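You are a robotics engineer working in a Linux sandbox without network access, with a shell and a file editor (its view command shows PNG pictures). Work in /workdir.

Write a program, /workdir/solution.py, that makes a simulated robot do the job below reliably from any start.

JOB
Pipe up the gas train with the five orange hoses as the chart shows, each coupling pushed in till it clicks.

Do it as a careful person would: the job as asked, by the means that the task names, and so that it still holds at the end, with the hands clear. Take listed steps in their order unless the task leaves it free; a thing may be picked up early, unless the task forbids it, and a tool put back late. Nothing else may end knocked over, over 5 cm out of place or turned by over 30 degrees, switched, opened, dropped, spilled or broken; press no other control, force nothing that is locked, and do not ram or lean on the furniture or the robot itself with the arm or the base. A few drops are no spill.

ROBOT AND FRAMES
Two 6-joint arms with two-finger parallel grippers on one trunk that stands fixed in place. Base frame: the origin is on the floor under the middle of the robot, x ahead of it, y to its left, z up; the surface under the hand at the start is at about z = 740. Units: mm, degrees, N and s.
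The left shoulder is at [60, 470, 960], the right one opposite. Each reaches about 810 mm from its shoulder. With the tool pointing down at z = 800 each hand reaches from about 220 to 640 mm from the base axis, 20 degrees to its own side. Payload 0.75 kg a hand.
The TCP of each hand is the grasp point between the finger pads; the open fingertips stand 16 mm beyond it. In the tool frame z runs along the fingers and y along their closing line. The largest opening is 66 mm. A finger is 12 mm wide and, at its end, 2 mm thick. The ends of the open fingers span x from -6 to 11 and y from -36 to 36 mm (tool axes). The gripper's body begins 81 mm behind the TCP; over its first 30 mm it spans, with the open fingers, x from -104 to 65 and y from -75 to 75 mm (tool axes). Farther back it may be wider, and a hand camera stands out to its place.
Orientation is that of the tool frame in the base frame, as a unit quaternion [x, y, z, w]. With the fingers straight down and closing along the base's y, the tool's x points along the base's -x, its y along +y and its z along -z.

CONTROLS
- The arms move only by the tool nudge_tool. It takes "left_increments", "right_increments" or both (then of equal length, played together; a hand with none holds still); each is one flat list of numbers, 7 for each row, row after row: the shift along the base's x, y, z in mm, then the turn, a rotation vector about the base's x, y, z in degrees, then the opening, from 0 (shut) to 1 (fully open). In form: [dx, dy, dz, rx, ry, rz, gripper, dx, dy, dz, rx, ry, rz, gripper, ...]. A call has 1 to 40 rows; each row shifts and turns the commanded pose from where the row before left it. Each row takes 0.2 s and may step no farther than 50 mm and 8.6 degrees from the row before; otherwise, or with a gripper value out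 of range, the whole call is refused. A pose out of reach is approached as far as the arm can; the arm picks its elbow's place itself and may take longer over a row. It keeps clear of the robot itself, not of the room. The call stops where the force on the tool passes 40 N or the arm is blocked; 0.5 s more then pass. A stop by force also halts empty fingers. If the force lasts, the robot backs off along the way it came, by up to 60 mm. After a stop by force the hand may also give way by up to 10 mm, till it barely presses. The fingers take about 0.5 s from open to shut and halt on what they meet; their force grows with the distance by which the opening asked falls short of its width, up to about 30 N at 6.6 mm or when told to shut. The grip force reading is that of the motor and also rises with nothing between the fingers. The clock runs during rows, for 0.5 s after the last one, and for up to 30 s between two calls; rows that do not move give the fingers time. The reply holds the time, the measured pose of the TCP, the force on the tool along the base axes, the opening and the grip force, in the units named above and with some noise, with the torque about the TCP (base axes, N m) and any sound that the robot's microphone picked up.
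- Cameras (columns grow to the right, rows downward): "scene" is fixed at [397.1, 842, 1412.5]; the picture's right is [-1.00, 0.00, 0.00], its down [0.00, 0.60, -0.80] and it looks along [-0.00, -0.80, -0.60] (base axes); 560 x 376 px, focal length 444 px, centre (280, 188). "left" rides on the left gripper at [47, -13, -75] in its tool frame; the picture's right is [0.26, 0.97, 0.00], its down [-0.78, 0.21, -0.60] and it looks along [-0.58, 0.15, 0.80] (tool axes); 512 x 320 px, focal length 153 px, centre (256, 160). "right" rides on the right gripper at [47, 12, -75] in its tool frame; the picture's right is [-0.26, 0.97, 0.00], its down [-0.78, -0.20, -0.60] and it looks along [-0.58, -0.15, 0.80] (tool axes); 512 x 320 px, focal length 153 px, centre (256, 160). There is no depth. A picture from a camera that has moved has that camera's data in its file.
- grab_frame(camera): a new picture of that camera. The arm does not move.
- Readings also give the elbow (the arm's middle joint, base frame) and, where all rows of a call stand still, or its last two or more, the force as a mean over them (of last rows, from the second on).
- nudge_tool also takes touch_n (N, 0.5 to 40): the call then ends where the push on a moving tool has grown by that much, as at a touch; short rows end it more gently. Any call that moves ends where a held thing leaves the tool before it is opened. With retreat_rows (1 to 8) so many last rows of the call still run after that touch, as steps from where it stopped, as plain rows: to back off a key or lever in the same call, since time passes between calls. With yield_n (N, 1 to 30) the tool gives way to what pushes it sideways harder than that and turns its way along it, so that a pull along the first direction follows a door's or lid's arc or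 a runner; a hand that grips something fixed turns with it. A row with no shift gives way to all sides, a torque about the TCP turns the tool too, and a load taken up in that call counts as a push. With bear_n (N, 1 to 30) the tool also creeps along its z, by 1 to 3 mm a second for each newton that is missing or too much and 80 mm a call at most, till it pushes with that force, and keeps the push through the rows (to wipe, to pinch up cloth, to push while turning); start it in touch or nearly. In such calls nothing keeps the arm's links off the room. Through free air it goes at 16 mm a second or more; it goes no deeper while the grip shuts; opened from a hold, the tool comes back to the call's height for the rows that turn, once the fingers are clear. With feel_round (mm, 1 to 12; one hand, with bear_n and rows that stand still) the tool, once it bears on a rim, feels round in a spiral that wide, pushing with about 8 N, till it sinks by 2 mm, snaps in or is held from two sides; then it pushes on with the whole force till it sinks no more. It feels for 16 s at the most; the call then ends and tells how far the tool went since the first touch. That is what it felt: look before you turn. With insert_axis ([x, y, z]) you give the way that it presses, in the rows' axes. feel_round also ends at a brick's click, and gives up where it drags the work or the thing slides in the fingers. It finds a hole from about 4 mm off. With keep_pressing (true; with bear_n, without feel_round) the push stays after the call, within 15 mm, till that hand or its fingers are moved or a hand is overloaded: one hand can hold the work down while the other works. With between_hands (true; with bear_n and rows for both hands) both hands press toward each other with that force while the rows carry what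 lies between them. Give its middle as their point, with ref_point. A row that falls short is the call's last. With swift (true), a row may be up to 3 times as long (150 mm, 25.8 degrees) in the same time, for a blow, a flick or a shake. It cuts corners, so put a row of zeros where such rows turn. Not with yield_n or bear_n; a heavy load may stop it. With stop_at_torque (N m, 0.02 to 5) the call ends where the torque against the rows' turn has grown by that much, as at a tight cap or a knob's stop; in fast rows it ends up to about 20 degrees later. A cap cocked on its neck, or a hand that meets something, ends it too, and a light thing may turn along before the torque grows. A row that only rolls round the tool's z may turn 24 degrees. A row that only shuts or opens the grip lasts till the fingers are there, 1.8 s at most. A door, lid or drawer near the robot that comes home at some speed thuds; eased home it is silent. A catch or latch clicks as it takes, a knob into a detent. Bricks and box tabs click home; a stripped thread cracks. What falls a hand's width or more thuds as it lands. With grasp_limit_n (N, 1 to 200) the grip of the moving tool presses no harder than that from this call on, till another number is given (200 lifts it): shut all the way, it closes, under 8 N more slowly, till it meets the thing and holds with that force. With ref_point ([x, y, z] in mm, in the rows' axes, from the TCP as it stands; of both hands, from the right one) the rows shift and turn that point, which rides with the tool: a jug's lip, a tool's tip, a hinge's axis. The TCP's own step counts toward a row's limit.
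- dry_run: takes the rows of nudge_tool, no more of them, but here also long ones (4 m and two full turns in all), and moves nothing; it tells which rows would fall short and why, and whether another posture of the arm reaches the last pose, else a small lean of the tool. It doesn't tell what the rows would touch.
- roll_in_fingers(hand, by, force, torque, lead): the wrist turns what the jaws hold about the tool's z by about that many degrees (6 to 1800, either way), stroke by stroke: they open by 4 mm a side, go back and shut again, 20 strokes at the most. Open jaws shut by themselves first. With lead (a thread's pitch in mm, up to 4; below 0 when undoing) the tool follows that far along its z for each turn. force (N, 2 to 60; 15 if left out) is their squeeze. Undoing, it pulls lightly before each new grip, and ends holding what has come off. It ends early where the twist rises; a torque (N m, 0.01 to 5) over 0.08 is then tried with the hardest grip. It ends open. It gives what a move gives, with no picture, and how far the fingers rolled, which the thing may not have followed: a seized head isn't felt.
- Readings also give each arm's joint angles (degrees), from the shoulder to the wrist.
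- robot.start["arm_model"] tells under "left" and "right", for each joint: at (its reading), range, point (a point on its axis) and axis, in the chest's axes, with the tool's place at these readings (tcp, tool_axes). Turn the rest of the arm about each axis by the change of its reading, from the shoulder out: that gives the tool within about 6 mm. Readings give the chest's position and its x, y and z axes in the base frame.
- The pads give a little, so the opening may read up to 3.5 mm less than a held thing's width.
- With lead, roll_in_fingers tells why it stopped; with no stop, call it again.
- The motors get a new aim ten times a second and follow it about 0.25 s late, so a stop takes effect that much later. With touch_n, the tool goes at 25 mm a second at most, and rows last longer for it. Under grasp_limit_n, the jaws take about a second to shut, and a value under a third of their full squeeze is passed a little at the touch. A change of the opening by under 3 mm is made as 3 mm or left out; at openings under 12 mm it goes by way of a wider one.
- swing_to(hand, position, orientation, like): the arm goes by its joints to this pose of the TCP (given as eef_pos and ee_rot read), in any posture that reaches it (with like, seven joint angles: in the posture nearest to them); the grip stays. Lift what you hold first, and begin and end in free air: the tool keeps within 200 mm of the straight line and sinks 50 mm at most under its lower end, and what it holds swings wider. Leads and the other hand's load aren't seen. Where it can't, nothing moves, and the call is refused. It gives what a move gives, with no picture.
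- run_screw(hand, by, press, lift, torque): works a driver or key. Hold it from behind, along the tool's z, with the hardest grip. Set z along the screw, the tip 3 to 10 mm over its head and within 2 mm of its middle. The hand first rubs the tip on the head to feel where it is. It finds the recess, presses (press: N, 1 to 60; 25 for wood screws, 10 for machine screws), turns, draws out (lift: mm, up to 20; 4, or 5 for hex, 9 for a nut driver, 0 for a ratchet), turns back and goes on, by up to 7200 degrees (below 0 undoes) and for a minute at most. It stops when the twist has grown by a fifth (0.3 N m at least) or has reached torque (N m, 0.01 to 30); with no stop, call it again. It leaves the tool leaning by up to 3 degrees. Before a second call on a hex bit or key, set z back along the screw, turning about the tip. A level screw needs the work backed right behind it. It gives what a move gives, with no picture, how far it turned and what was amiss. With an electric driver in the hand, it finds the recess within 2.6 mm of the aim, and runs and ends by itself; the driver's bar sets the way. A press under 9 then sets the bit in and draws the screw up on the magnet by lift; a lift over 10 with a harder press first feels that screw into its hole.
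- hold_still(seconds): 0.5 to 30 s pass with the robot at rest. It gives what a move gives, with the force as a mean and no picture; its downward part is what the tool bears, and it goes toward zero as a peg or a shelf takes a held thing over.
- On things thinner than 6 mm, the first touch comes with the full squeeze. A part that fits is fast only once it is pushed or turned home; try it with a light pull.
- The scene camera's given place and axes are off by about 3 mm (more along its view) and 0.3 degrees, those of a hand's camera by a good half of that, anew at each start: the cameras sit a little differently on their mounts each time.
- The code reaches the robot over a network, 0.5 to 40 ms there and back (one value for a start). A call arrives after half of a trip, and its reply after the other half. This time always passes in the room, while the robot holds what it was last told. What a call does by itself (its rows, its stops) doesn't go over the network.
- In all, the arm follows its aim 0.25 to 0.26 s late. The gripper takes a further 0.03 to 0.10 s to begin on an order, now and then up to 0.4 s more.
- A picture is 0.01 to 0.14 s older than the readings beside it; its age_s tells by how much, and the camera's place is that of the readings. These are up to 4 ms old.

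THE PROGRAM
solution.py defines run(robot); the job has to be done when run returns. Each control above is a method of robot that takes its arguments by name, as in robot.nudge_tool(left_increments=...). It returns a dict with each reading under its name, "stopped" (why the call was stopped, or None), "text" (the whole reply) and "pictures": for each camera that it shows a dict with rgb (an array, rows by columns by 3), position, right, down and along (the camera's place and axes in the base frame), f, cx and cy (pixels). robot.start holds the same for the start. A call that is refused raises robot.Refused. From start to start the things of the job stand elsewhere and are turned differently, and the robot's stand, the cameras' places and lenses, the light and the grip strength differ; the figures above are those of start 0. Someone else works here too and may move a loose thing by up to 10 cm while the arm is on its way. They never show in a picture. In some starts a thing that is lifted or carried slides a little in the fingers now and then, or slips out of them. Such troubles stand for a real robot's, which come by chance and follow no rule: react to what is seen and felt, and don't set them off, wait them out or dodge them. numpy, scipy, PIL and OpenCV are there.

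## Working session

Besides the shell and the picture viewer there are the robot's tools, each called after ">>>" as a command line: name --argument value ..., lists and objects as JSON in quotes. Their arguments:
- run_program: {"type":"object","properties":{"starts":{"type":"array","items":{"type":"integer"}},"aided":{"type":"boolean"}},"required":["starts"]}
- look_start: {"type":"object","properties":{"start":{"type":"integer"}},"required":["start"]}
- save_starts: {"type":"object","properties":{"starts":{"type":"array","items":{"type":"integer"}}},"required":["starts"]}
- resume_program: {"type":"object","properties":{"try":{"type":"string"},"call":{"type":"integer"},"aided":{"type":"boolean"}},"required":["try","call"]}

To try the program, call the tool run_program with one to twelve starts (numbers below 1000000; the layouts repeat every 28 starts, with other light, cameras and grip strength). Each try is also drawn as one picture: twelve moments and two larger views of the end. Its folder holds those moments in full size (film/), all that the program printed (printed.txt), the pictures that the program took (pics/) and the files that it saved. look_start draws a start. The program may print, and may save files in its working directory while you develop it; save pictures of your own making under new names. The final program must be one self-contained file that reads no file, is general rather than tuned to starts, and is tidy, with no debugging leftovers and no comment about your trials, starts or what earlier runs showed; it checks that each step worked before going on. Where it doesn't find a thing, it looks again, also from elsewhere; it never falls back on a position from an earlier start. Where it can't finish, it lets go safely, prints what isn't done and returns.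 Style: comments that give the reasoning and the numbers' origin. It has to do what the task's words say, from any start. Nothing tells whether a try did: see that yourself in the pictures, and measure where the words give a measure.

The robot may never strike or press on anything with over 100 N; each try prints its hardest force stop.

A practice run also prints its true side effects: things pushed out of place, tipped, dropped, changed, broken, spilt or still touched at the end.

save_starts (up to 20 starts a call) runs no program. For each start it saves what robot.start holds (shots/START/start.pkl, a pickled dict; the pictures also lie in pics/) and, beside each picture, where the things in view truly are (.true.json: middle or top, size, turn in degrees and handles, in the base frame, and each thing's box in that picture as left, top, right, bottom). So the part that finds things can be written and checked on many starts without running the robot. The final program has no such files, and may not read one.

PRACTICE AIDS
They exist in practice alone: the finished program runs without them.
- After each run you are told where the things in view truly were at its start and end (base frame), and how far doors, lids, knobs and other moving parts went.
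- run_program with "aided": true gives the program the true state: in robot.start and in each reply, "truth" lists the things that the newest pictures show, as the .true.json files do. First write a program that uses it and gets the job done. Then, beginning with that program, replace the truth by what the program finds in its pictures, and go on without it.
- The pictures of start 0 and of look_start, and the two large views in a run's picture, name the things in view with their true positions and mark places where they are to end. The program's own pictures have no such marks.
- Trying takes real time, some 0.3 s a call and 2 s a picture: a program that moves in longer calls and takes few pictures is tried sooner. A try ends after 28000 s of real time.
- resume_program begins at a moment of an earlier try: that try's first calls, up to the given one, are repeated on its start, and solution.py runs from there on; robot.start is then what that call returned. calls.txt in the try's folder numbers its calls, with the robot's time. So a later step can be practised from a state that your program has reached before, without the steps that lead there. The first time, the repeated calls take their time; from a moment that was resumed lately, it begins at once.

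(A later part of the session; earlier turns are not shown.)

```bash
cd /workdir && wc -l src/*.py && cat mk.sh && cat src/g_plug.py
```

```text
   136 src/a_kin.py
   379 src/b_see.py
   396 src/c_find.py
   168 src/d_arm.py
   314 src/e_plan.py
   122 src/f_job.py
   289 src/g_plug.py
   179 src/h_job.py
  1983 total
#!/bin/bash
# usage: mk.sh [experiment]   -> dev build
cat src/*.py $1 dev/tap.py > solution.py; python -m py_compile solution.py && rm -rf __pycache__


# ---------------------------------------------------------------- one coupling

class Fitter(Body):
    """Takes a coupling, carries it to a socket and pushes it home."""

    def __init__(self, robot):
        super().__init__(robot)
        self.held = None  # the coupling in tool axes, as last seen in free air
        self.rest_at = None  # joint angles at which it can be set down
        self.home = set()  # the ports whose coupling is latched
        self.doubted = None  # a port in which a mishap may have left a coupling

    def pick(self, coupling, grasp):
        """Take the coupling, looking again on the way: it may have been moved."""
        arm, held = self.use(grasp.side), grasp.held
        tcp, tool = forward(arm.side, grasp.q)
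        self.travel(line(arm.side, grasp.q, tcp - tool[:, 2] * BACK_OFF)[-1], grip=AJAR, rest=2)
        for back, radius in ((12, 24), (0, 8), (0, 6)):
            view = self.look()
            self.calibration.place(view)
            seen = refind(coupling, view, radius)
            if seen is None and back:
                raise Trouble("the coupling is not where it was")
            coupling = (seen or coupling).laid()  # close up, the fingers' shadow may hide it
            self.truth("pick", coupling) #D
            tool = holding(held, coupling.centre, coupling.axis, tool[:, 1])[1]
            if norm(arm.at(held.centre) - coupling.centre) < 2:
                break
            if not arm.move(coupling.centre - tool[:, 2] * back, tool, held.centre, None if back else 1.5, pace=20.):
                raise Trouble("the hand was stopped while reaching")
        held = coupling.within(*arm.pose())
        arm.fingers(0.)
        self.held, self.rest_at = Coupling(held.centre * [1, 0, 1], unit(held.axis * [1, 0, 1]), held.frame[:, 1]), arm.q
        print("   closed", arm.width, held.centre, "slant %.1f" % (np.arctan2(held.axis[0], held.axis[2]) / DEG)) #D
        self.check_grip()
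        self.room.hose = self.room.hose[:0]

    def pinch(self, grasp):
        """Take a hanging hose itself, well into the fingers."""
        arm = self.use(grasp.side)
        tcp, tool = forward(arm.side, grasp.q)
        self.travel(line(arm.side, grasp.q, tcp - tool[:, 2] * BACK_OFF)[-1], grip=AJAR)
        if not (arm.move(tcp + tool[:, 2] * 6, tool, within=3, pace=20.) and arm.fingers(0.) and 2 < arm.width < NUT_WIDTHS[0]):
            raise Trouble("the hose is not between the fingers")
        self.held, self.room.hose = grasp.held, self.room.hose[:0]

    def check_grip(self):
        if not NUT_WIDTHS[0] < self.arm.width < NUT_WIDTHS[1]:
            raise Trouble("the nut is not between the fingers")

    def see_held(self, view, free=True):
        """The coupling in tool axes as the view shows it; it may have slid or swung between the pads.
        Near the socket its edges run into the ring's, so there only a plain change is believed."""
        self.check_grip()
        pose, held = self.calibration.tool_pose(view), self.held
        tries = []
        for slide, swing in ((0, 0), (5, 0), (-5, 0), (0, 14), (0, -14), (10, 0), (-10, 0)):
            guess = Coupling(held.centre + held.axis * slide, about(1, swing * DEG) @ held.axis, held.frame[:, 1])
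            tries.append(guess.moved(*pose).fit([view], 2.5, 4, 6))
            tries[-1].score -= .03 * bool(slide or swing)
        seen = surest(tries).fit_any_roll([view], 2, 4, 3)
        sight = about(2, azimuth_of(seen.centre - view.eye))
        unchanged = held.moved(*pose).fit([view], (.2, .6, .5), (1.5, .5, .5), 3, sight)
        if free or seen.score > unchanged.score + .08:
            self.held = seen.within(*pose)
        else:
            seen = unchanged
        self.truth("held", seen) #D
        found = seen.within(*pose); print("   held", seen is unchanged, "%.2f" % seen.score, [round(c.score, 2) for c in tries], found.centre, "slant %.1f side %.1f" % (np.arctan2(found.axis[0], found.axis[2]) / DEG, found.axis[1] / DEG)) #D
        note("held", centre=seen.centre, frame=seen.frame) #D
        if seen.score < .3:
            raise Trouble("the coupling does not show in the hand")
        return seen.within(*pose)

    def carry(self, port, trail=None, anchor=None):
        """Bring the held coupling upright over the port. trail is the azimuth in which the hose
        should hang, anchor the port that holds its other end."""
        arm, room, tcp = self.arm, self.room, self.arm.pose()[0]
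        back = -self.calibration.rack()[1][:, 0]
        if not arm.move(tcp + UP * (40 if anchor else 70) + back * np.clip(room.local(tcp)[0] + 130, 0, 40), pace=25.):
            raise Trouble("the hose is caught")
        held = self.see_held(self.look())
        q = best_seat(seats(room, arm.side, held, port), arm.q, trail)[1]
        if q is None:
            raise Trouble("the port cannot be reached with this grip")
        top, tool = room.port(port), forward(arm.side, q)[1]
        before = line(arm.side, q, top + UP * 32 + back * 65, point=held.tip)[-1]
        print("   seat az %.0f" % (azimuth_of(tool[:, 2]) / DEG), q / DEG, "from", arm.q / DEG) #D

        def strain(paths):
            """A cost for going high, or farther from the anchor than the hose allows with ease."""
            tcp = forward(arm.side, paths)[0]
            tight = np.maximum(norm(tcp - room.port(anchor) - UP * 35, axis=-1) - 270, 0) if anchor else 0
            return 3 * (tight + np.maximum(tcp[..., 2] - 1000, 0)).sum(-1)

        if trail is not None:
            # Held high and leaning, the coupling lets its hose fall over to that side.
            lean = turn(np.cross(UP, heading(trail)) * 26 * DEG)
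            self.travel(line(arm.side, before, top + UP * 70 + back * 100, lean @ tool, held.tip)[-1], held, strain, pace=25., rest=3)
            self.check_grip()
        self.travel(before, held, strain, pace=25., rest=2)
        held = self.see_held(self.look())
        if not arm.move(top + UP * 12, self.upright(held), held.tip, pace=15.):
            raise Trouble("the hand was stopped near the port")

    def upright(self, held):
        """The tool axes, near the present ones, at which the held coupling points straight down."""
        tool = self.arm.pose()[1]
        return turn(np.cross(tool @ held.axis, -UP)) @ tool

    def line_up(self, port):
        """Steer the stem to 3 mm over the socket, seeing both in one picture. Returns the coupling in
        tool axes, and where the arm's readings put its tip when that is in the socket's mouth."""
        arm = self.arm
        for _ in range(6):
            view = self.look()
            tcp, tool = self.calibration.tool_pose(view)
            held = self.see_held(view, free=(tcp + tool @ self.held.tip)[2] > self.room.port(port)[2] + 7)
            miss = tcp + tool @ held.tip - self.room.port(port)
            mouth, tilt = arm.at(held.tip) - miss, norm((tool @ held.axis)[:2])
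            az = azimuth_of(tool[:, 2]); print("   sight", view.pinned, np.round(view.fit, 2), "miss", miss @ about(2, az), "tilt", (tool @ held.axis @ about(2, az))[:2] / DEG, "fk-seen", arm.pose()[0] - tcp) #D
            if view.pinned and norm(miss[:2]) < 2 and 1 < miss[2] < 6 and tilt < 3 * DEG:
                return held, mouth
            if not arm.poise(mouth + UP * 3, self.upright(held), held.tip):
                break
        raise Trouble("the stem could not be lined up")

    def enter(self, port):
        """Set the stem down on the likeliest spots till it sinks in; returns the coupling in tool axes,
        the socket's mouth and the tool's axes. The camera looks nearly level, so its aim is good to
        0.6 mm across the line of sight but only to 1.5 mm along it. That is mostly an unseen tilt,
        which the hand makes up for at each spot."""
        arm, spots = self.arm, np.mgrid[-7:7.1:.25, -3:3.1:.25, 0:1].reshape(3, -1).T
        chance = np.exp(-.5 * ((spots / [1.7, .7, 1])**2).sum(1))
        catches = np.exp(-(norm(spots[:, None] - spots, axis=2) / 1.3)**4)  # the rounded tip finds its way
        for _ in range(5):
            held, mouth = self.line_up(port)
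            frame = about(2, azimuth_of(mouth - arm.at(self.calibration.mount(arm.side)[0])))
            upright, arm.heard = self.upright(held), ""
            for _ in range(4):
                offset = spots[(catches @ chance).argmax()]
                spot, tool = mouth + frame @ offset, turn(-frame[:, 1] * .7 * offset[0] / TIP) @ upright
                if not arm.poise(spot + UP * 2.5, tool, held.tip):
                    break
                poised, goal = (arm.at(held.tip) - mouth) @ frame, spot - UP
                # Only a push straight down will do: with any load from the side, friction locks the stem.
                for force, depth in ((3, 1.2), (5, 1.8), (8, 4.5)):
                    arm.lower(goal, tool, held.tip, force)
                    self.check_grip()
                    goal = arm.at(held.tip)
                    print("   spot", force, offset[:2], "poised", poised, "landed", (goal - mouth) @ frame, arm.force @ frame) #D
                    if mouth[2] - goal[2] > 4.5:
                        return held, mouth, tool
                    if mouth[2] - goal[2] < depth:
                        break
                chance *= 1 - .8 * catches[norm((spots - (poised + offset) / 2)[:, :2], axis=1).argmin()]
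                arm.move(goal * [1, 1, 0] + UP * (mouth[2] + 3), tool, held.tip, pace=6., learn=0)
                if force == 8:  # that may have swung the coupling between the pads
                    break
            arm.move(mouth + UP * 12, upright, held.tip, pace=10.)
        raise Trouble("the socket's bore was not found")

    def push(self, point, tool, forces, lowest, sway=False):
        """Push a point of the tool down, harder step by step, till the latch clicks. A coupling that
        leans by 5 degrees may jam; with sway, the hand then levers it to and fro under the load."""
        arm, start, ahead = self.arm, self.arm.at(point), level(tool[:, 2])

        def gives(force, aside=0):
            arm.lower(np.r_[(start + ahead * aside)[:2], arm.at(point)[2]], tool, point, force)
            frame = about(2, azimuth_of(ahead)); print("   push %.0f %.0f" % (force, aside), (arm.at(point) - start) @ frame, arm.force @ frame, arm.heard) #D
            return arm.clicked or arm.stopped or arm.at(point)[2] < lowest

        for force in forces:
            if gives(force):
                break
            if sway and (norm(arm.force) > 33 or force == forces[-1]):  # at 40 N a call is stopped
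                any(gives(force - 2, way * aside) for way in (1, -1) for aside in range(2, 15, 2)
                    if way * (arm.at(point) - start) @ ahead < 3 and norm(arm.force) < 38)
                break
        arm.lower(arm.at(point), arm.pose()[1], point, pace=15., rest=1)

    def push_from_behind(self, port, gap, view):
        """Shut on the sleeve and push on the nut's rear face, which takes no friction. False if the
        fingers did not get there."""
        arm, tool = self.arm, self.arm.pose()[1]
        rear = self.room.port(port) + UP * 2 * NUT_HALF + arm.pose()[0] - self.calibration.tool_pose(view)[0]
        goal = rear + UP * (gap + 3) + level(tool[:, 2]) * 3.5
        pushed = (arm.move(goal + UP * 2, tool, CORNER, pace=15.) and arm.poise(goal, tool, CORNER)
                  and arm.fingers(0.) and 4 < arm.width < NUT_WIDTHS[0])
        print("   behind", gap, arm.width) #D
        if pushed:
            tip = CORNER + (rear - UP * (NUT_HALF + TIP - gap) - goal) @ tool
            self.push(tip, tool, np.arange(9, 32 if gap > 1.5 else 24, 2.), arm.at(tip)[2] - gap - 7, sway=gap > 1.5)
        self.let_go()
        return pushed

    def let_go(self):
        """Open and draw back from a socket, level so as to leave the coupling alone."""
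        arm = self.arm
        arm.fingers(LOOSE)
        self.held = None
        tcp, tool = arm.pose()
        arm.move(tcp - level(tool[:, 2]) * 35 + UP * 6, pace=15.)

    def step_back(self):
        tcp, tool = self.arm.pose()
        self.arm.move(tcp - level(tool[:, 2]) * 30 - self.calibration.rack()[1][:, 0] * 30 + UP * 15, pace=25.)

    def face(self, port):
        """Bring an empty hand before a port, from a side chosen partly by chance."""
        options = [(cost + self.room.random.uniform(0, 1.5), side, q) for side in self.arms
                   for cost, q, _ in zip(*seats(self.room, side, in_hand(62 * DEG, False), port))]
        if not options:
            raise Trouble("the port cannot be reached")
        _, side, q = min(options, key=lambda option: option[0])
        arm, (tcp, tool) = self.use(side), forward(side, q)
        self.travel(line(side, q, tcp - level(tool[:, 2]) * 65 - self.calibration.rack()[1][:, 0] * 30)[-1], grip=LOOSE)
        arm.go(line(side, q, tcp - level(tool[:, 2]) * 40 - UP * 10)[-1:], pace=20.)
        arm.heard = ""

    def seat(self, port, facing=False):
        """See to it that the coupling in this port is home: it has clicked, or it is flush after a
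        firm push. Short of its latch it stands 2 to 7 mm proud; a picture tells that to about 1.5."""
        missed = 0
        for attempt in range(6):
            if not facing:
                self.face(port)
            view, pushed = self.look(), False
            gap = standing([view], self.room.port(port))
            if gap is not None and (gap > 3 or not self.arm.clicked):
                self.arm.heard = ""
                pushed = self.push_from_behind(port, gap, view)
                gap = standing([self.look()], self.room.port(port))
            self.truth("seat", Coupling(self.room.port(port) + UP * NUT_HALF, -UP)) #D
            self.step_back()
            if (gap is None or gap <= 3) if self.arm.clicked else (pushed and gap is not None and gap < 1.2):
                print("SEATED", port, self.arm.clicked, gap and round(gap, 1), attempt) #D
                self.home.add(port)
                self.doubted = None
                return
            facing, missed = False, missed + (gap is None)
            if missed == 2:
                self.room.plugged.discard(port)
                self.doubted = port
                raise Trouble("the coupling does not stand in its socket")
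        raise Trouble("the coupling does not latch")

    def plug(self, move, anchor=None):
        self.pick(move.coupling, move.grasp)
        self.carry(move.port, move.trail, anchor)
        self.doubted = move.port
        held, mouth, tool = self.enter(move.port)
        # The pads' friction carries a good half of their squeeze; home is 13 mm in.
        self.push(held.tip, tool, np.linspace(.24, .48, 4) * self.arm.squeeze, mouth[2] - 16)
        self.room.plugged.add(move.port)
        self.let_go()
        self.seat(move.port, facing=True)

    def relay(self, move):
        """Set a coupling down where the other hand, or another grip, can take it on."""
        if move.bare:
            self.pinch(move.grasp)
        else:
            self.pick(move.coupling, move.grasp)
        if move.height:
            tcp = forward(self.arm.side, move.rest.q)[0]
            self.arm.move(self.arm.pose()[0] + UP * move.height / 2, pace=25.)
            self.travel(line(self.arm.side, move.rest.q, tcp + UP * move.height)[-1], self.held, pace=25.)
        self.rest_at = move.rest.q
        self.put_down()

    def put_down(self):
        """Set down what is still held, open and draw back."""
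        arm = self.arm
        if self.held is not None and arm.width > 2 and norm(arm.pose()[0] - forward(arm.side, self.rest_at)[0]) > 15:
            tcp, tool = forward(arm.side, self.rest_at)
            arm.move(arm.pose()[0] + UP * 25, pace=15.)
            try:
                self.travel(line(arm.side, self.rest_at, tcp + UP * 45)[-1], self.held, pace=25.)
                arm.move(tcp + UP * 4, tool, pace=15., touch_n=14)
            except Trouble as trouble:
                print("Letting go here:", trouble)
        self.held = None
        if arm.grip < 1:
            arm.fingers(AJAR)
            tcp, tool = arm.pose()
            arm.move(tcp - tool[:, 2] * BACK_OFF + UP * 10, pace=20.)
```

```bash
cd /workdir && cat src/h_job.py
```

```text
# ---------------------------------------------------------------- the job

class Job(Fitter):
    """Decides what comes next. A hose is finished before another is begun, so that there is never
    a doubt which loose coupling belongs to it."""

    def __init__(self, robot):
        super().__init__(robot)
        self.failed_at = []  # where couplings lay when a move with them went wrong
        self.setbacks = 0

    def on_bench(self, points):
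        """Where a loose coupling can be: not on the stand, the chart or a socket."""
        x, y, z = np.moveaxis(self.room.local(points), -1, 0)
        seated = (abs(x) < 55) & (z > SOCKET_TOP - 45)
        return (points[..., 0] > PLATFORM_EDGE) & (x < CHART_GAP) & (abs(y) < 620) & (z < 900) & ~seated

    def survey(self, again):
        """Views of the table from above, two by each hand; from other places if it is not the first try."""
        views, shift = [], self.room.random.uniform(-50, 50, 3) * [.6, 1, .6] * again
        for side in sorted(self.arms, key=lambda side: side != self.arm.side):
            s = OUTWARD[side]
            views += self.looks_from([([330, s * 170, 1050] + shift, 0, 0), ([370, s * 200, 1040] + shift, 0, 18)], [side])
        return views

    def first_end(self, pairs):
        """Find the loose hoses and choose the move that begins the next one."""
        views = self.survey(self.setbacks > 0)
        hoses = find_hoses(views, self.on_bench)
        for hose in hoses:
            for c in hose.ends:
                c.trouble = (awkwardness(c, hose, hoses, views, self.calibration.rack()[0][0] - TABLE_DEPTH)
                             + 2 * sum(norm(c.centre - at) < 20 for at in self.failed_at))
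        print("found", [(round(h.quality, 2), [(c.centre.round().tolist(), round(c.score, 2), round(float(c.trouble), 1)) for c in h.ends]) for h in hoses]) #D
        planner = Planner(self.room, self.setbacks)
        move = self.clear_rack(planner, hoses, pairs) if self.setbacks < 4 else Move()
        if move.grasp is None:
            move = planner.begin(hoses, pairs)
        if move.grasp is None:
            raise Trouble("no loose coupling is seen within reach")
        return move

    def clear_rack(self, planner, hoses, pairs):
        """If a hose lies across the rack, it has to come off before finished ones fence it in; and
        before that, whatever lies on its near end has to go to ports well away from it."""
        for hose in hoses:
            c = hose.ends[0]
            near, far = self.room.local(c.centre - np.outer([0, .6 * SPAN], level(c.axis)))
            if c.centre[2] < TABLE + 50 and near[0] < -PLATE_HALF[0] and far[0] > 0:
                share = near[0] / (near[0] - far[0])
                y = near[1] + share * (far[1] - near[1])
                if abs(y) < PLATE_HALF[1]:
                    on_top = [other for other in hoses if other is not hose and other.quality > .65
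                              and norm(stretch(other.curve, np.arange(0, SPAN, 4))[0][:, :2] - c.centre[:2], axis=1).min() < 45]
                    away = [pair for pair in pairs if abs(np.mean([PORTS[name][1] for name in pair]) - y) > 160]
                    print("astride", c.centre, y, len(on_top), away) #D
                    if on_top and away:
                        return planner.begin(on_top, away)
                    return planner.pull_off(c, c.centre - level(c.axis) * share * .6 * SPAN)
        return Move()

    def free_end(self, anchor, port):
        """Follow the hose that hangs from anchor to its loose end, and choose how to take that."""
        room, top = self.room, self.room.port(anchor)
        middle = room.hose[len(room.hose) // 2] if len(room.hose) else top
        x, y, t = top[0], middle[1], np.sign(middle[1] - top[1] + .1)
        shift = room.random.uniform(-40, 40, 3) * (self.setbacks > 0)
        views = []
        for stations in ([([x - 230, y - t * 150, 960], t * 40, 40), ([x - 240, y, 1040], 0, 38), ([x - 230, y + t * 100, 1000], -t * 25, 40)],
                         [([x - 170, y + t * 220, 1060], -t * 50, 25), ([x - 130, y, 1130], 0, 10), ([x - 170, y - t * 260, 1060], t * 50, 25)]):
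            views += self.looks_from([(place + shift, azimuth, pitch) for place, azimuth, pitch in stations]) + [self.scene()]
            room.hose, guess, quality = trace(views, Coupling(top + UP * NUT_HALF, -UP), hanging=True)
            print("traced q %.2f" % quality, len(views), guess.centre, guess.axis, "dist %.0f az %.0f" % (norm((guess.centre - top)[:2]), azimuth_of(guess.centre - top) / DEG)) #D
            note("traced", curve=room.hose, count=len(views), top=top) #D
            near = self.close_up(guess.centre)
            end = confirmed(guess, near)
            self.truth("end", end or guess) #D
            # A free end stands on its tip. One that lies flat is held down by other hoses, or is one of theirs.
            if end is not None and (end.axis[2] < -.5 or self.setbacks >= 3):
                break
            views, end = views + near, None
        planner = Planner(room, self.setbacks)
        move = Move() if end is None else planner.last_move(end, anchor, port)
        if move.grasp is None and quality > .65:
            move = planner.draw_out(anchor, port)
        if move.grasp is None:
            raise Trouble("the hose's loose end is not seen within reach")
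        return move

    def left_in(self, port):
        """Look for a coupling that has stayed in this port. If it is upright it only needs a push;
        if it is askew, this returns the move that takes it and sets it in afresh."""
        top = self.room.port(port)
        c = surest(find_couplings(self.close_up(top + UP * 18), lambda points: norm(points - top - UP * 25, axis=-1) < 22))
        self.doubted = None
        print("left in", port, c and (c.centre - top, c.axis, c.score)) #D
        if c is None or norm((c.tip - top)[:2]) > 12:
            return None
        move = Planner(self.room, self.setbacks).move(c, port)
        if c.axis[2] > -np.cos(10 * DEG) and move.grasp is not None:
            return move
        self.room.plugged.add(port)
        return None

    def step(self, pairs):
        """Plug in one more coupling, or bring one to where that can be done."""
        room = self.room
        begun = [sorted(pair, key=lambda port: port not in room.plugged) for pair in pairs if room.plugged & set(pair)]
        anchor, port = begun[0] if begun else (None, None)
        if self.doubted:
            move = self.left_in(self.doubted)
            if move is None:
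                return
        elif begun:
            move = self.free_end(anchor, port)
        else:
            room.hose = room.hose[:0]
            move = self.first_end(pairs)
        print("MOVE", move.port, "bare" * move.bare, move.grasp.side, "cost %.1f" % move.cost, move.coupling.centre, move.coupling.axis, move.trail and round(move.trail / DEG), move.grasp.q / DEG) #D
        self.failed_at.append(move.coupling.centre)
        if move.port is None:
            self.relay(move)
            self.setbacks += 1  # so that a hose is not passed to and fro for ever
            if anchor:
                room.hose = hanging(room.port(anchor), azimuth_of(forward(move.rest.side, move.rest.q)[0] - room.port(anchor)))[0]
        else:
            self.plug(move, anchor)
            self.setbacks = 0
            if move.trail is not None:
                room.hose = hanging(room.port(move.port), move.trail)[0]
        self.failed_at.pop()

    def inspect(self):
        """Look along the rack; a coupling that does not show flush is no longer taken to be home."""
        origin, axes = self.calibration.rack()
        views = self.looks_from([(origin + axes @ [-150, y, 915], -np.sign(origin[1] + y) * 10, 60)
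                                 for y in np.array([260, 130, 0, -130, -260]) * OUTWARD[self.arm.side]])
        for port in PORTS:
            top = self.room.port(port)
            near = sorted((view for view in views if view.pinned and view.sees(top + UP * 30)), key=lambda view: norm(view.eye - top))
            gap = standing(near[:2], top) if near else None
            print("INSPECT", port, gap) #D
            if gap is None or gap > 3:
                self.home.discard(port)

    def pipe_up(self):
        self.calibrate()
        inspected = False
        while self.setbacks < 8:
            pairs = [pair for pair in PAIRS if not self.room.plugged >= set(pair)]
            try:
                if self.room.plugged - self.home:
                    self.seat(min(self.room.plugged - self.home))
                elif pairs:
                    self.step(pairs)
                    inspected = False
                elif inspected:
                    return
                else:
                    self.inspect()
                    inspected = True
            except (Trouble, self.robot.Refused) as trouble:
                print("Looking again:", trouble)
                self.setbacks += 1
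                self.put_down()


def run(robot):
    job = Job(robot)
    for task in (job.pipe_up, job.park):
        try:
            task()
        except (Trouble, robot.Refused) as trouble:
            print("Stopped:", trouble)
    for port in PORTS:
        if port not in job.home:
            print("Not done:", port)
```

```bash
cd /workdir && cat src/d_arm.py src/f_job.py
```

```text
# ---------------------------------------------------------------- arm control

# The joints' servo stiffness in N m per radian, from pressing on a fixed thing.
STIFFNESS = np.array([100., 150., 160., 25., 60., 10.])
# How far an aim has to lead a joint: against the load (per N m), and against friction, which
# has a fixed part and one that grows with the load. Fitted to the readings of free moves.
SAG = np.array([0, .145, .15, 1., .5, 0]) * DEG
FRICTION = np.array([.2, .05, 0, .17, .15, .25]) * DEG
LOAD_FRICTION = np.array([0, .09, .11, 0, 0, 0]) * DEG
OPENING = 66.
STRAIGHT = 8 * DEG  # with the wrist straighter than this, the robot may lose track of rows


def loads(side, q):
    """The torque of the arm's weight on each joint in N m, taking the links as four point masses."""
    elbow, wrist, _, tool, axes = chain(side, q)
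    pivots = np.array([SHOULDER[side], SHOULDER[side], elbow, wrist, wrist, wrist])
    masses = [(.8, (SHOULDER[side] + elbow) / 2, 2), (.7, (elbow + wrist) / 2, 3), (.3, wrist, 4),
              (.75, wrist + tool[:, 2] * 80, 6)]
    return sum(9.8e-3 * kg * (np.cross(UP, at - pivots) * axes).sum(1) * (np.arange(6) < joints)
               for kg, at, joints in masses)


class Arm:
    """One arm, steered in joint space. q is in true angles; read and aim are in the motors' angles."""

    def __init__(self, robot, side, calibration):
        self.robot, self.side, self.calibration, self.grip = robot, side, calibration, 1.
        self.learnt = {1: np.zeros(6), -1: np.zeros(6)}  # further lead needed, by the way a joint moves
        self.heard, self.descending = "", np.zeros(6)
        self.take(robot.start)
        self.aim = self.read.copy()

    @property
    def q(self):
        return self.read + self.calibration.offsets(self.side)

    @property
    def clicked(self):
        return "snap" in self.heard or "click" in self.heard

    def pose(self):
        return forward(self.side, self.q)

    def at(self, point):
        """Where a point given in tool axes is."""
        tcp, tool = self.pose()
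        return tcp + tool @ point

    def take(self, reply):
        """Keep a reply's readings. The pose is read more finely than the joint angles."""
        side, self.stopped = self.side, reply.get("stopped")
        q = np.array(reply[side + "_joint angles"])[[0, 1, 3, 4, 5, 6]] * DEG * JOINT_SIGN[side]
        tool = Rotation.from_quat(reply[side + "_ee_rot"]).as_matrix()
        self.read = follow(side, q, np.array(reply[side + "_eef_pos"]), tool, 30.)
        self.width, self.squeeze = reply[side + "_grip_width"], reply[side + "_finger_force"]
        self.force = np.array(reply.get(side + "_mean force", reply[side + "_ft_force"]))
        self.heard += " ".join(row for row in reply.get("text", "").splitlines() if row.startswith("heard"))

    def swing(self, aim):
        """Go to an aim by the robot's own joint move. This also makes the commanded pose known exactly."""
        tcp, tool = forward(self.side, aim)
        like = np.insert(aim * JOINT_SIGN[self.side] / DEG, 2, 0)
        self.take(self.robot.swing_to(hand=self.side, position=tcp.tolist(), like=like.tolist(),
                                      orientation=Rotation.from_matrix(tool).as_quat().tolist()))
        self.aim = self.read.copy() if self.stopped else aim
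        return not self.stopped

    def send(self, aims, grip=None, rest=1, pace=35., lag=30., **options):
        """Play joint aims as rows of at most pace mm, then rest. False if the call was stopped, or
        if the hand ends more than lag mm off: rows that the arm cannot follow end a call silently."""
        self.grip = self.grip if grip is None else grip
        corners = np.array([self.aim, *aims])
        dense = np.vstack([corners[:1]] + [np.linspace(a, b, 3 + int(abs(b - a).max() / DEG))[1:]
                                           for a, b in zip(corners, corners[1:])])
        tcp, tool = forward(self.side, dense)
        effort = np.max([norm(np.diff(tcp, axis=0), axis=1) / pace, abs(np.diff(dense, axis=0)).max(1) / (9 * DEG),
                         norm(turn_of(tool[1:] @ tool[:-1].transpose(0, 2, 1)), axis=1) / (7 * DEG)], 0)
        effort = np.r_[0, np.cumsum(effort + 1e-6)]
        marks = np.r_[np.linspace(0, effort[-1], int(effort[-1]) + 2), [effort[-1]] * rest]
        steps = np.stack([np.interp(marks, effort, joint) for joint in dense.T], 1)
        tcp, tool = forward(self.side, steps)
        rows = np.c_[np.diff(tcp, axis=0), turn_of(tool[1:] @ tool[:-1].transpose(0, 2, 1)) / DEG,
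                     np.full(len(steps) - 1, self.grip)]
        for first in range(0, len(rows), 40):
            part = rows[first:first + 40]
            reply = self.robot.nudge_tool(**{self.side + "_increments": part.ravel().tolist()}, **options)
            self.take(reply)
            self.aim = steps[first + len(part)]
            (due, due_tool), (at, at_tool) = forward(self.side, self.aim - self.lead(self.read, 0)), forward(self.side, self.read)
            if self.stopped or "now the measured" in reply["text"] or norm(due - at) + 100 * norm(turn_of(due_tool @ at_tool.T)) > lag:
                print("STOP", self.side, self.stopped, [r for r in reply["text"].splitlines() if "stop" in r], due - at) #D
                stopped, self.aim = self.stopped, self.read.copy()
                self.swing(self.read + self.lead(self.read, 0))  # the commanded pose is no longer known
                self.stopped = stopped
                return False
        return True

    def fingers(self, grip):
        """Open or shut, and give the fingers time."""
        return self.send([self.aim], grip, rest=3)

    def lead(self, read, way):
        """How far the aims must be ahead for joints that move in these ways (1, -1, or 0 at rest)."""
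        torque = loads(self.side, read)
        return (-SAG * torque + way * (FRICTION + LOAD_FRICTION * abs(torque))
                + (1 + way) / 2 * self.learnt[1] + (1 - way) / 2 * self.learnt[-1])

    def go(self, path, learn=.6, **options):
        """Follow a joint path, leading each joint by its lag, and learn the lags from the result."""
        kept, way, last, turned = self.aim - self.read, np.zeros(6), self.read, self.read
        aims = []
        for q in path - self.calibration.offsets(self.side):
            now = np.where(abs(q - last) * LEVER > .15, np.sign(q - last), 0)
            turned = np.where((now != 0) & (now != way), last, turned)
            way, last = np.where(now != 0, now, way), np.where(now != 0, q, last)
            aims.append(last + np.where(way != 0, self.lead(last, way), kept))
        while aims:
            bend = np.array([self.aim, *aims])[:, 4]
            straight = (np.minimum(bend[1:], bend[:-1]) < STRAIGHT) & (np.maximum(bend[1:], bend[:-1]) > -STRAIGHT)
            count = min(np.argmax(np.r_[straight != straight[0], True]), 5 if straight[0] else len(aims))
            if not (self.swing(aims[count - 1]) if straight[0] else self.send(aims[:count], **options)):
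                return False
            aims = aims[count:]
        if straight[0] and not self.send([self.aim], **options):
            return False
        moved = (self.read - turned) * way * LEVER > .25
        for s, learnt in self.learnt.items():
            learnt += learn * (way == s) * np.where(moved, last - self.read, s * .15 * DEG)
            np.clip(learnt, -.8 * DEG, .8 * DEG, out=learnt)
        return True

    def move(self, goal, tool=None, point=np.zeros(3), within=None, **options):
        """Take a point of the tool straight to the goal; with within, correct till it is that near."""
        tool, miss = self.pose()[1] if tool is None else tool, np.inf
        for _ in range(4 if within else 1):
            learnt = {way: lead.copy() for way, lead in self.learnt.items()}
            if not self.go(line(self.side, self.q, goal, tool, point), **options):
                return False
            miss, before = norm(self.at(point) - goal), miss
            if miss > max(before - .3, 3):  # something is in the way, which teaches nothing about the joints
                self.learnt = learnt
                break
            if within and miss < within:
                break
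        return True

    def poise(self, goal, tool, point):
        """Bring a point to the goal from above, each joint arriving the way it turns in a descent.
        Friction then holds them all back alike, so that this repeats well and lower() goes straight."""
        for _ in range(3):
            q, above = [follow(self.side, self.q, goal + UP * rise, tool, 3., point) for rise in (0, 4)]
            back = np.sign(above - q + .02 * DEG) * .25 * DEG  # the waist stands still, so it may go either way
            if not self.go(np.array([above + back, q]), learn=.9, pace=8.):
                return False
            if norm((self.at(point) - goal)[:2]) < .5:
                break
        self.descending = self.aim - self.read
        return True

    def lower(self, goal, tool, point, push=0., **options):
        """After poise(): aim a point at the goal, and so far past it that the soft joints push down."""
        q = follow(self.side, self.q, goal, tool, 3., point)
        torque = jacobian(self.side, q, goal)[2] * -push / 1000
        aim = q - self.calibration.offsets(self.side) + self.descending + torque / STIFFNESS
        return self.send([aim], **{"pace": 4., "rest": 2, "lag": np.inf, **options})


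# ---------------------------------------------------------------- moving and looking

class Trouble(Exception):
    """A step did not work; the job looks again and goes on from what it sees."""


class Body:
    """Both arms and the cameras. One arm works at a time, while the other waits at its side."""

    def __init__(self, robot):
        self.robot, self.calibration = robot, Calibration(robot.start)
        self.room = Room(self.calibration)
        self.arms = {side: Arm(robot, side, self.calibration) for side in SHOULDER}
        self.arm = self.arms["right"]

    def picture(self, arm):
        view = View(self.robot.grab_frame(camera=arm.side)["pictures"][arm.side])
        self.calibration.adopt(view, arm.side, arm.read, arm.width)
        return view

    def look(self):
        """The working hand's view, lined up with the rack where that shows."""
        view = self.picture(self.arm)
        view.pinned = self.calibration.update(view, self.room.plugged)
        note("view", eye=view.eye, axes=view.axes, pinned=view.pinned, clear=view.clear > .5, rack=self.calibration.rack(), q=self.arm.q) #D
        return view

    def scene(self):
        """The fixed camera's view, lined up with the rack."""
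        view = View(self.robot.grab_frame(camera="scene")["pictures"]["scene"])
        origin, axes = self.calibration.rack()
        x = fit_edges([view], RackModel(self.room.plugged), origin, axes, view.eye, np.diag([6] * 3 + [.3 * DEG] * 3)**2,
                      [(9, 4), (6, 2.5), (4, 1.5), (3, .8)])[0]
        view.eye, view.axes = view.eye - x[:3], turn(-x[3:]) @ view.axes
        note("view", eye=view.eye, axes=view.axes, pinned=True, clear=view.clear > .5, rack=self.calibration.rack()) #D
        return view

    def travel(self, goal, held=None, extra=None, **options):
        """Take the working arm to these joint angles, round what is in the way."""
        arm = self.arm
        width = max(arm.width, options.get("grip", 0) * OPENING)
        for _ in range(3):
            routes = (self.room.route(arm.side, arm.q, goal, width, held, extra, mind_hose)
                      for mind_hose in (True, True, False))  # at worst a hanging hose may be brushed aside
            path = next((path for path in routes if path is not None), None)
            if path is None:
                raise Trouble("there is no clear way")
            if arm.go(path, **options):
                return
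            if arm.stopped:  # else the arm has only fallen behind its rows, and may go on from there
                break
        raise Trouble("the arm was stopped on its way")

    def posture(self, side, tcp, azimuth, pitch):
        """Joint angles that put the empty hand there (angles in degrees), or None."""
        options = [q for q in inverse(side, np.array(tcp, float), pointing(azimuth * DEG, pitch * DEG))
                   if self.room.clearance(side, q, OPENING, travelling=True) > 8]
        return min(options, key=lambda q: abs(q - self.arms[side].q).sum() + abs(q[3]), default=None)

    def park(self):
        s = OUTWARD[self.arm.side]
        for place in ([310, s * 400, 1070], [260, s * 430, 1130]):
            q = self.posture(self.arm.side, place, -s * 30, 20)
            if q is not None:
                return self.travel(q, grip=1., pace=45.)

    def use(self, side):
        if side != self.arm.side:
            self.park()
            self.arm = self.arms[side]
        return self.arm

    def looks_from(self, stations, sides=None):
        """A view from each station (place, azimuth, pitch) that an arm can get to."""
        views = []
        for station in stations:
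            for side in sides or sorted(self.arms, key=lambda side: side != self.arm.side):
                q = self.posture(side, *station)
                if q is not None:
                    self.use(side)
                    self.travel(q, grip=1., pace=45.)
                    views.append(self.look())
                    break
        return views

    def close_up(self, point):
        """Up to two near views of a point, from sides at least 50 degrees apart."""
        views, taken = [], []
        for azimuth in sorted(range(-90, 91, 15), key=lambda azimuth: abs(abs(azimuth) - 30) + self.room.random.uniform(0, 10)):
            if len(views) < 2 and all(abs(azimuth - other) >= 50 for other in taken):
                for distance, pitch in ((90, 50), (110, 35), (130, 15)):
                    new = self.looks_from([(point - pointing(azimuth * DEG, pitch * DEG)[:, 2] * distance, azimuth, pitch)])
                    if new:
                        views, taken = views + new, taken + [azimuth]
                        break
        return views

    def calibrate(self):
        """Find the rack, then look at it from varied postures till both arms know where they are."""
        for height, pitch in ((1080, 22), (1130, 10), (1040, 35)):
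            views = []
            for side in sorted(self.arms, key=lambda side: -OUTWARD[side] * self.arms[side].pose()[0][1]):
                arm, s = self.arms[side], OUTWARD[side]
                options = inverse(side, np.array([320, s * 230, height]), pointing(-s * 15 * DEG, pitch * DEG))
                arm.swing(min(options, key=lambda q: abs(q - arm.read).sum()))
                views.append(self.picture(arm))
            scene = View(self.robot.grab_frame(camera="scene")["pictures"]["scene"])
            self.calibration.begin(*find_rack(views + [scene]))
            if all([self.calibration.update(view) for view in views]):
                break
            print("rack not found", self.calibration.rack(), [v.fit for v in views]) #D
        else:
            raise Trouble("the rack was not found")
        for side, s in OUTWARD.items():
            x, y = self.calibration.rack()[0][:2]
            views = self.looks_from([([x - 150, y + s * 290, 980], -s * 40, 30), ([x - 90, s * 170, 935], s * 10, 55),
                                     ([x - 170, s * 110, 1010], s * 15, 22)], [side])
            print("rack", self.calibration.rack()[0], [np.round(v.fit, 2).tolist() for v in views]) #D
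            if sum(view.pinned for view in views) < 2:
                raise Trouble("the rack does not show as expected")
```

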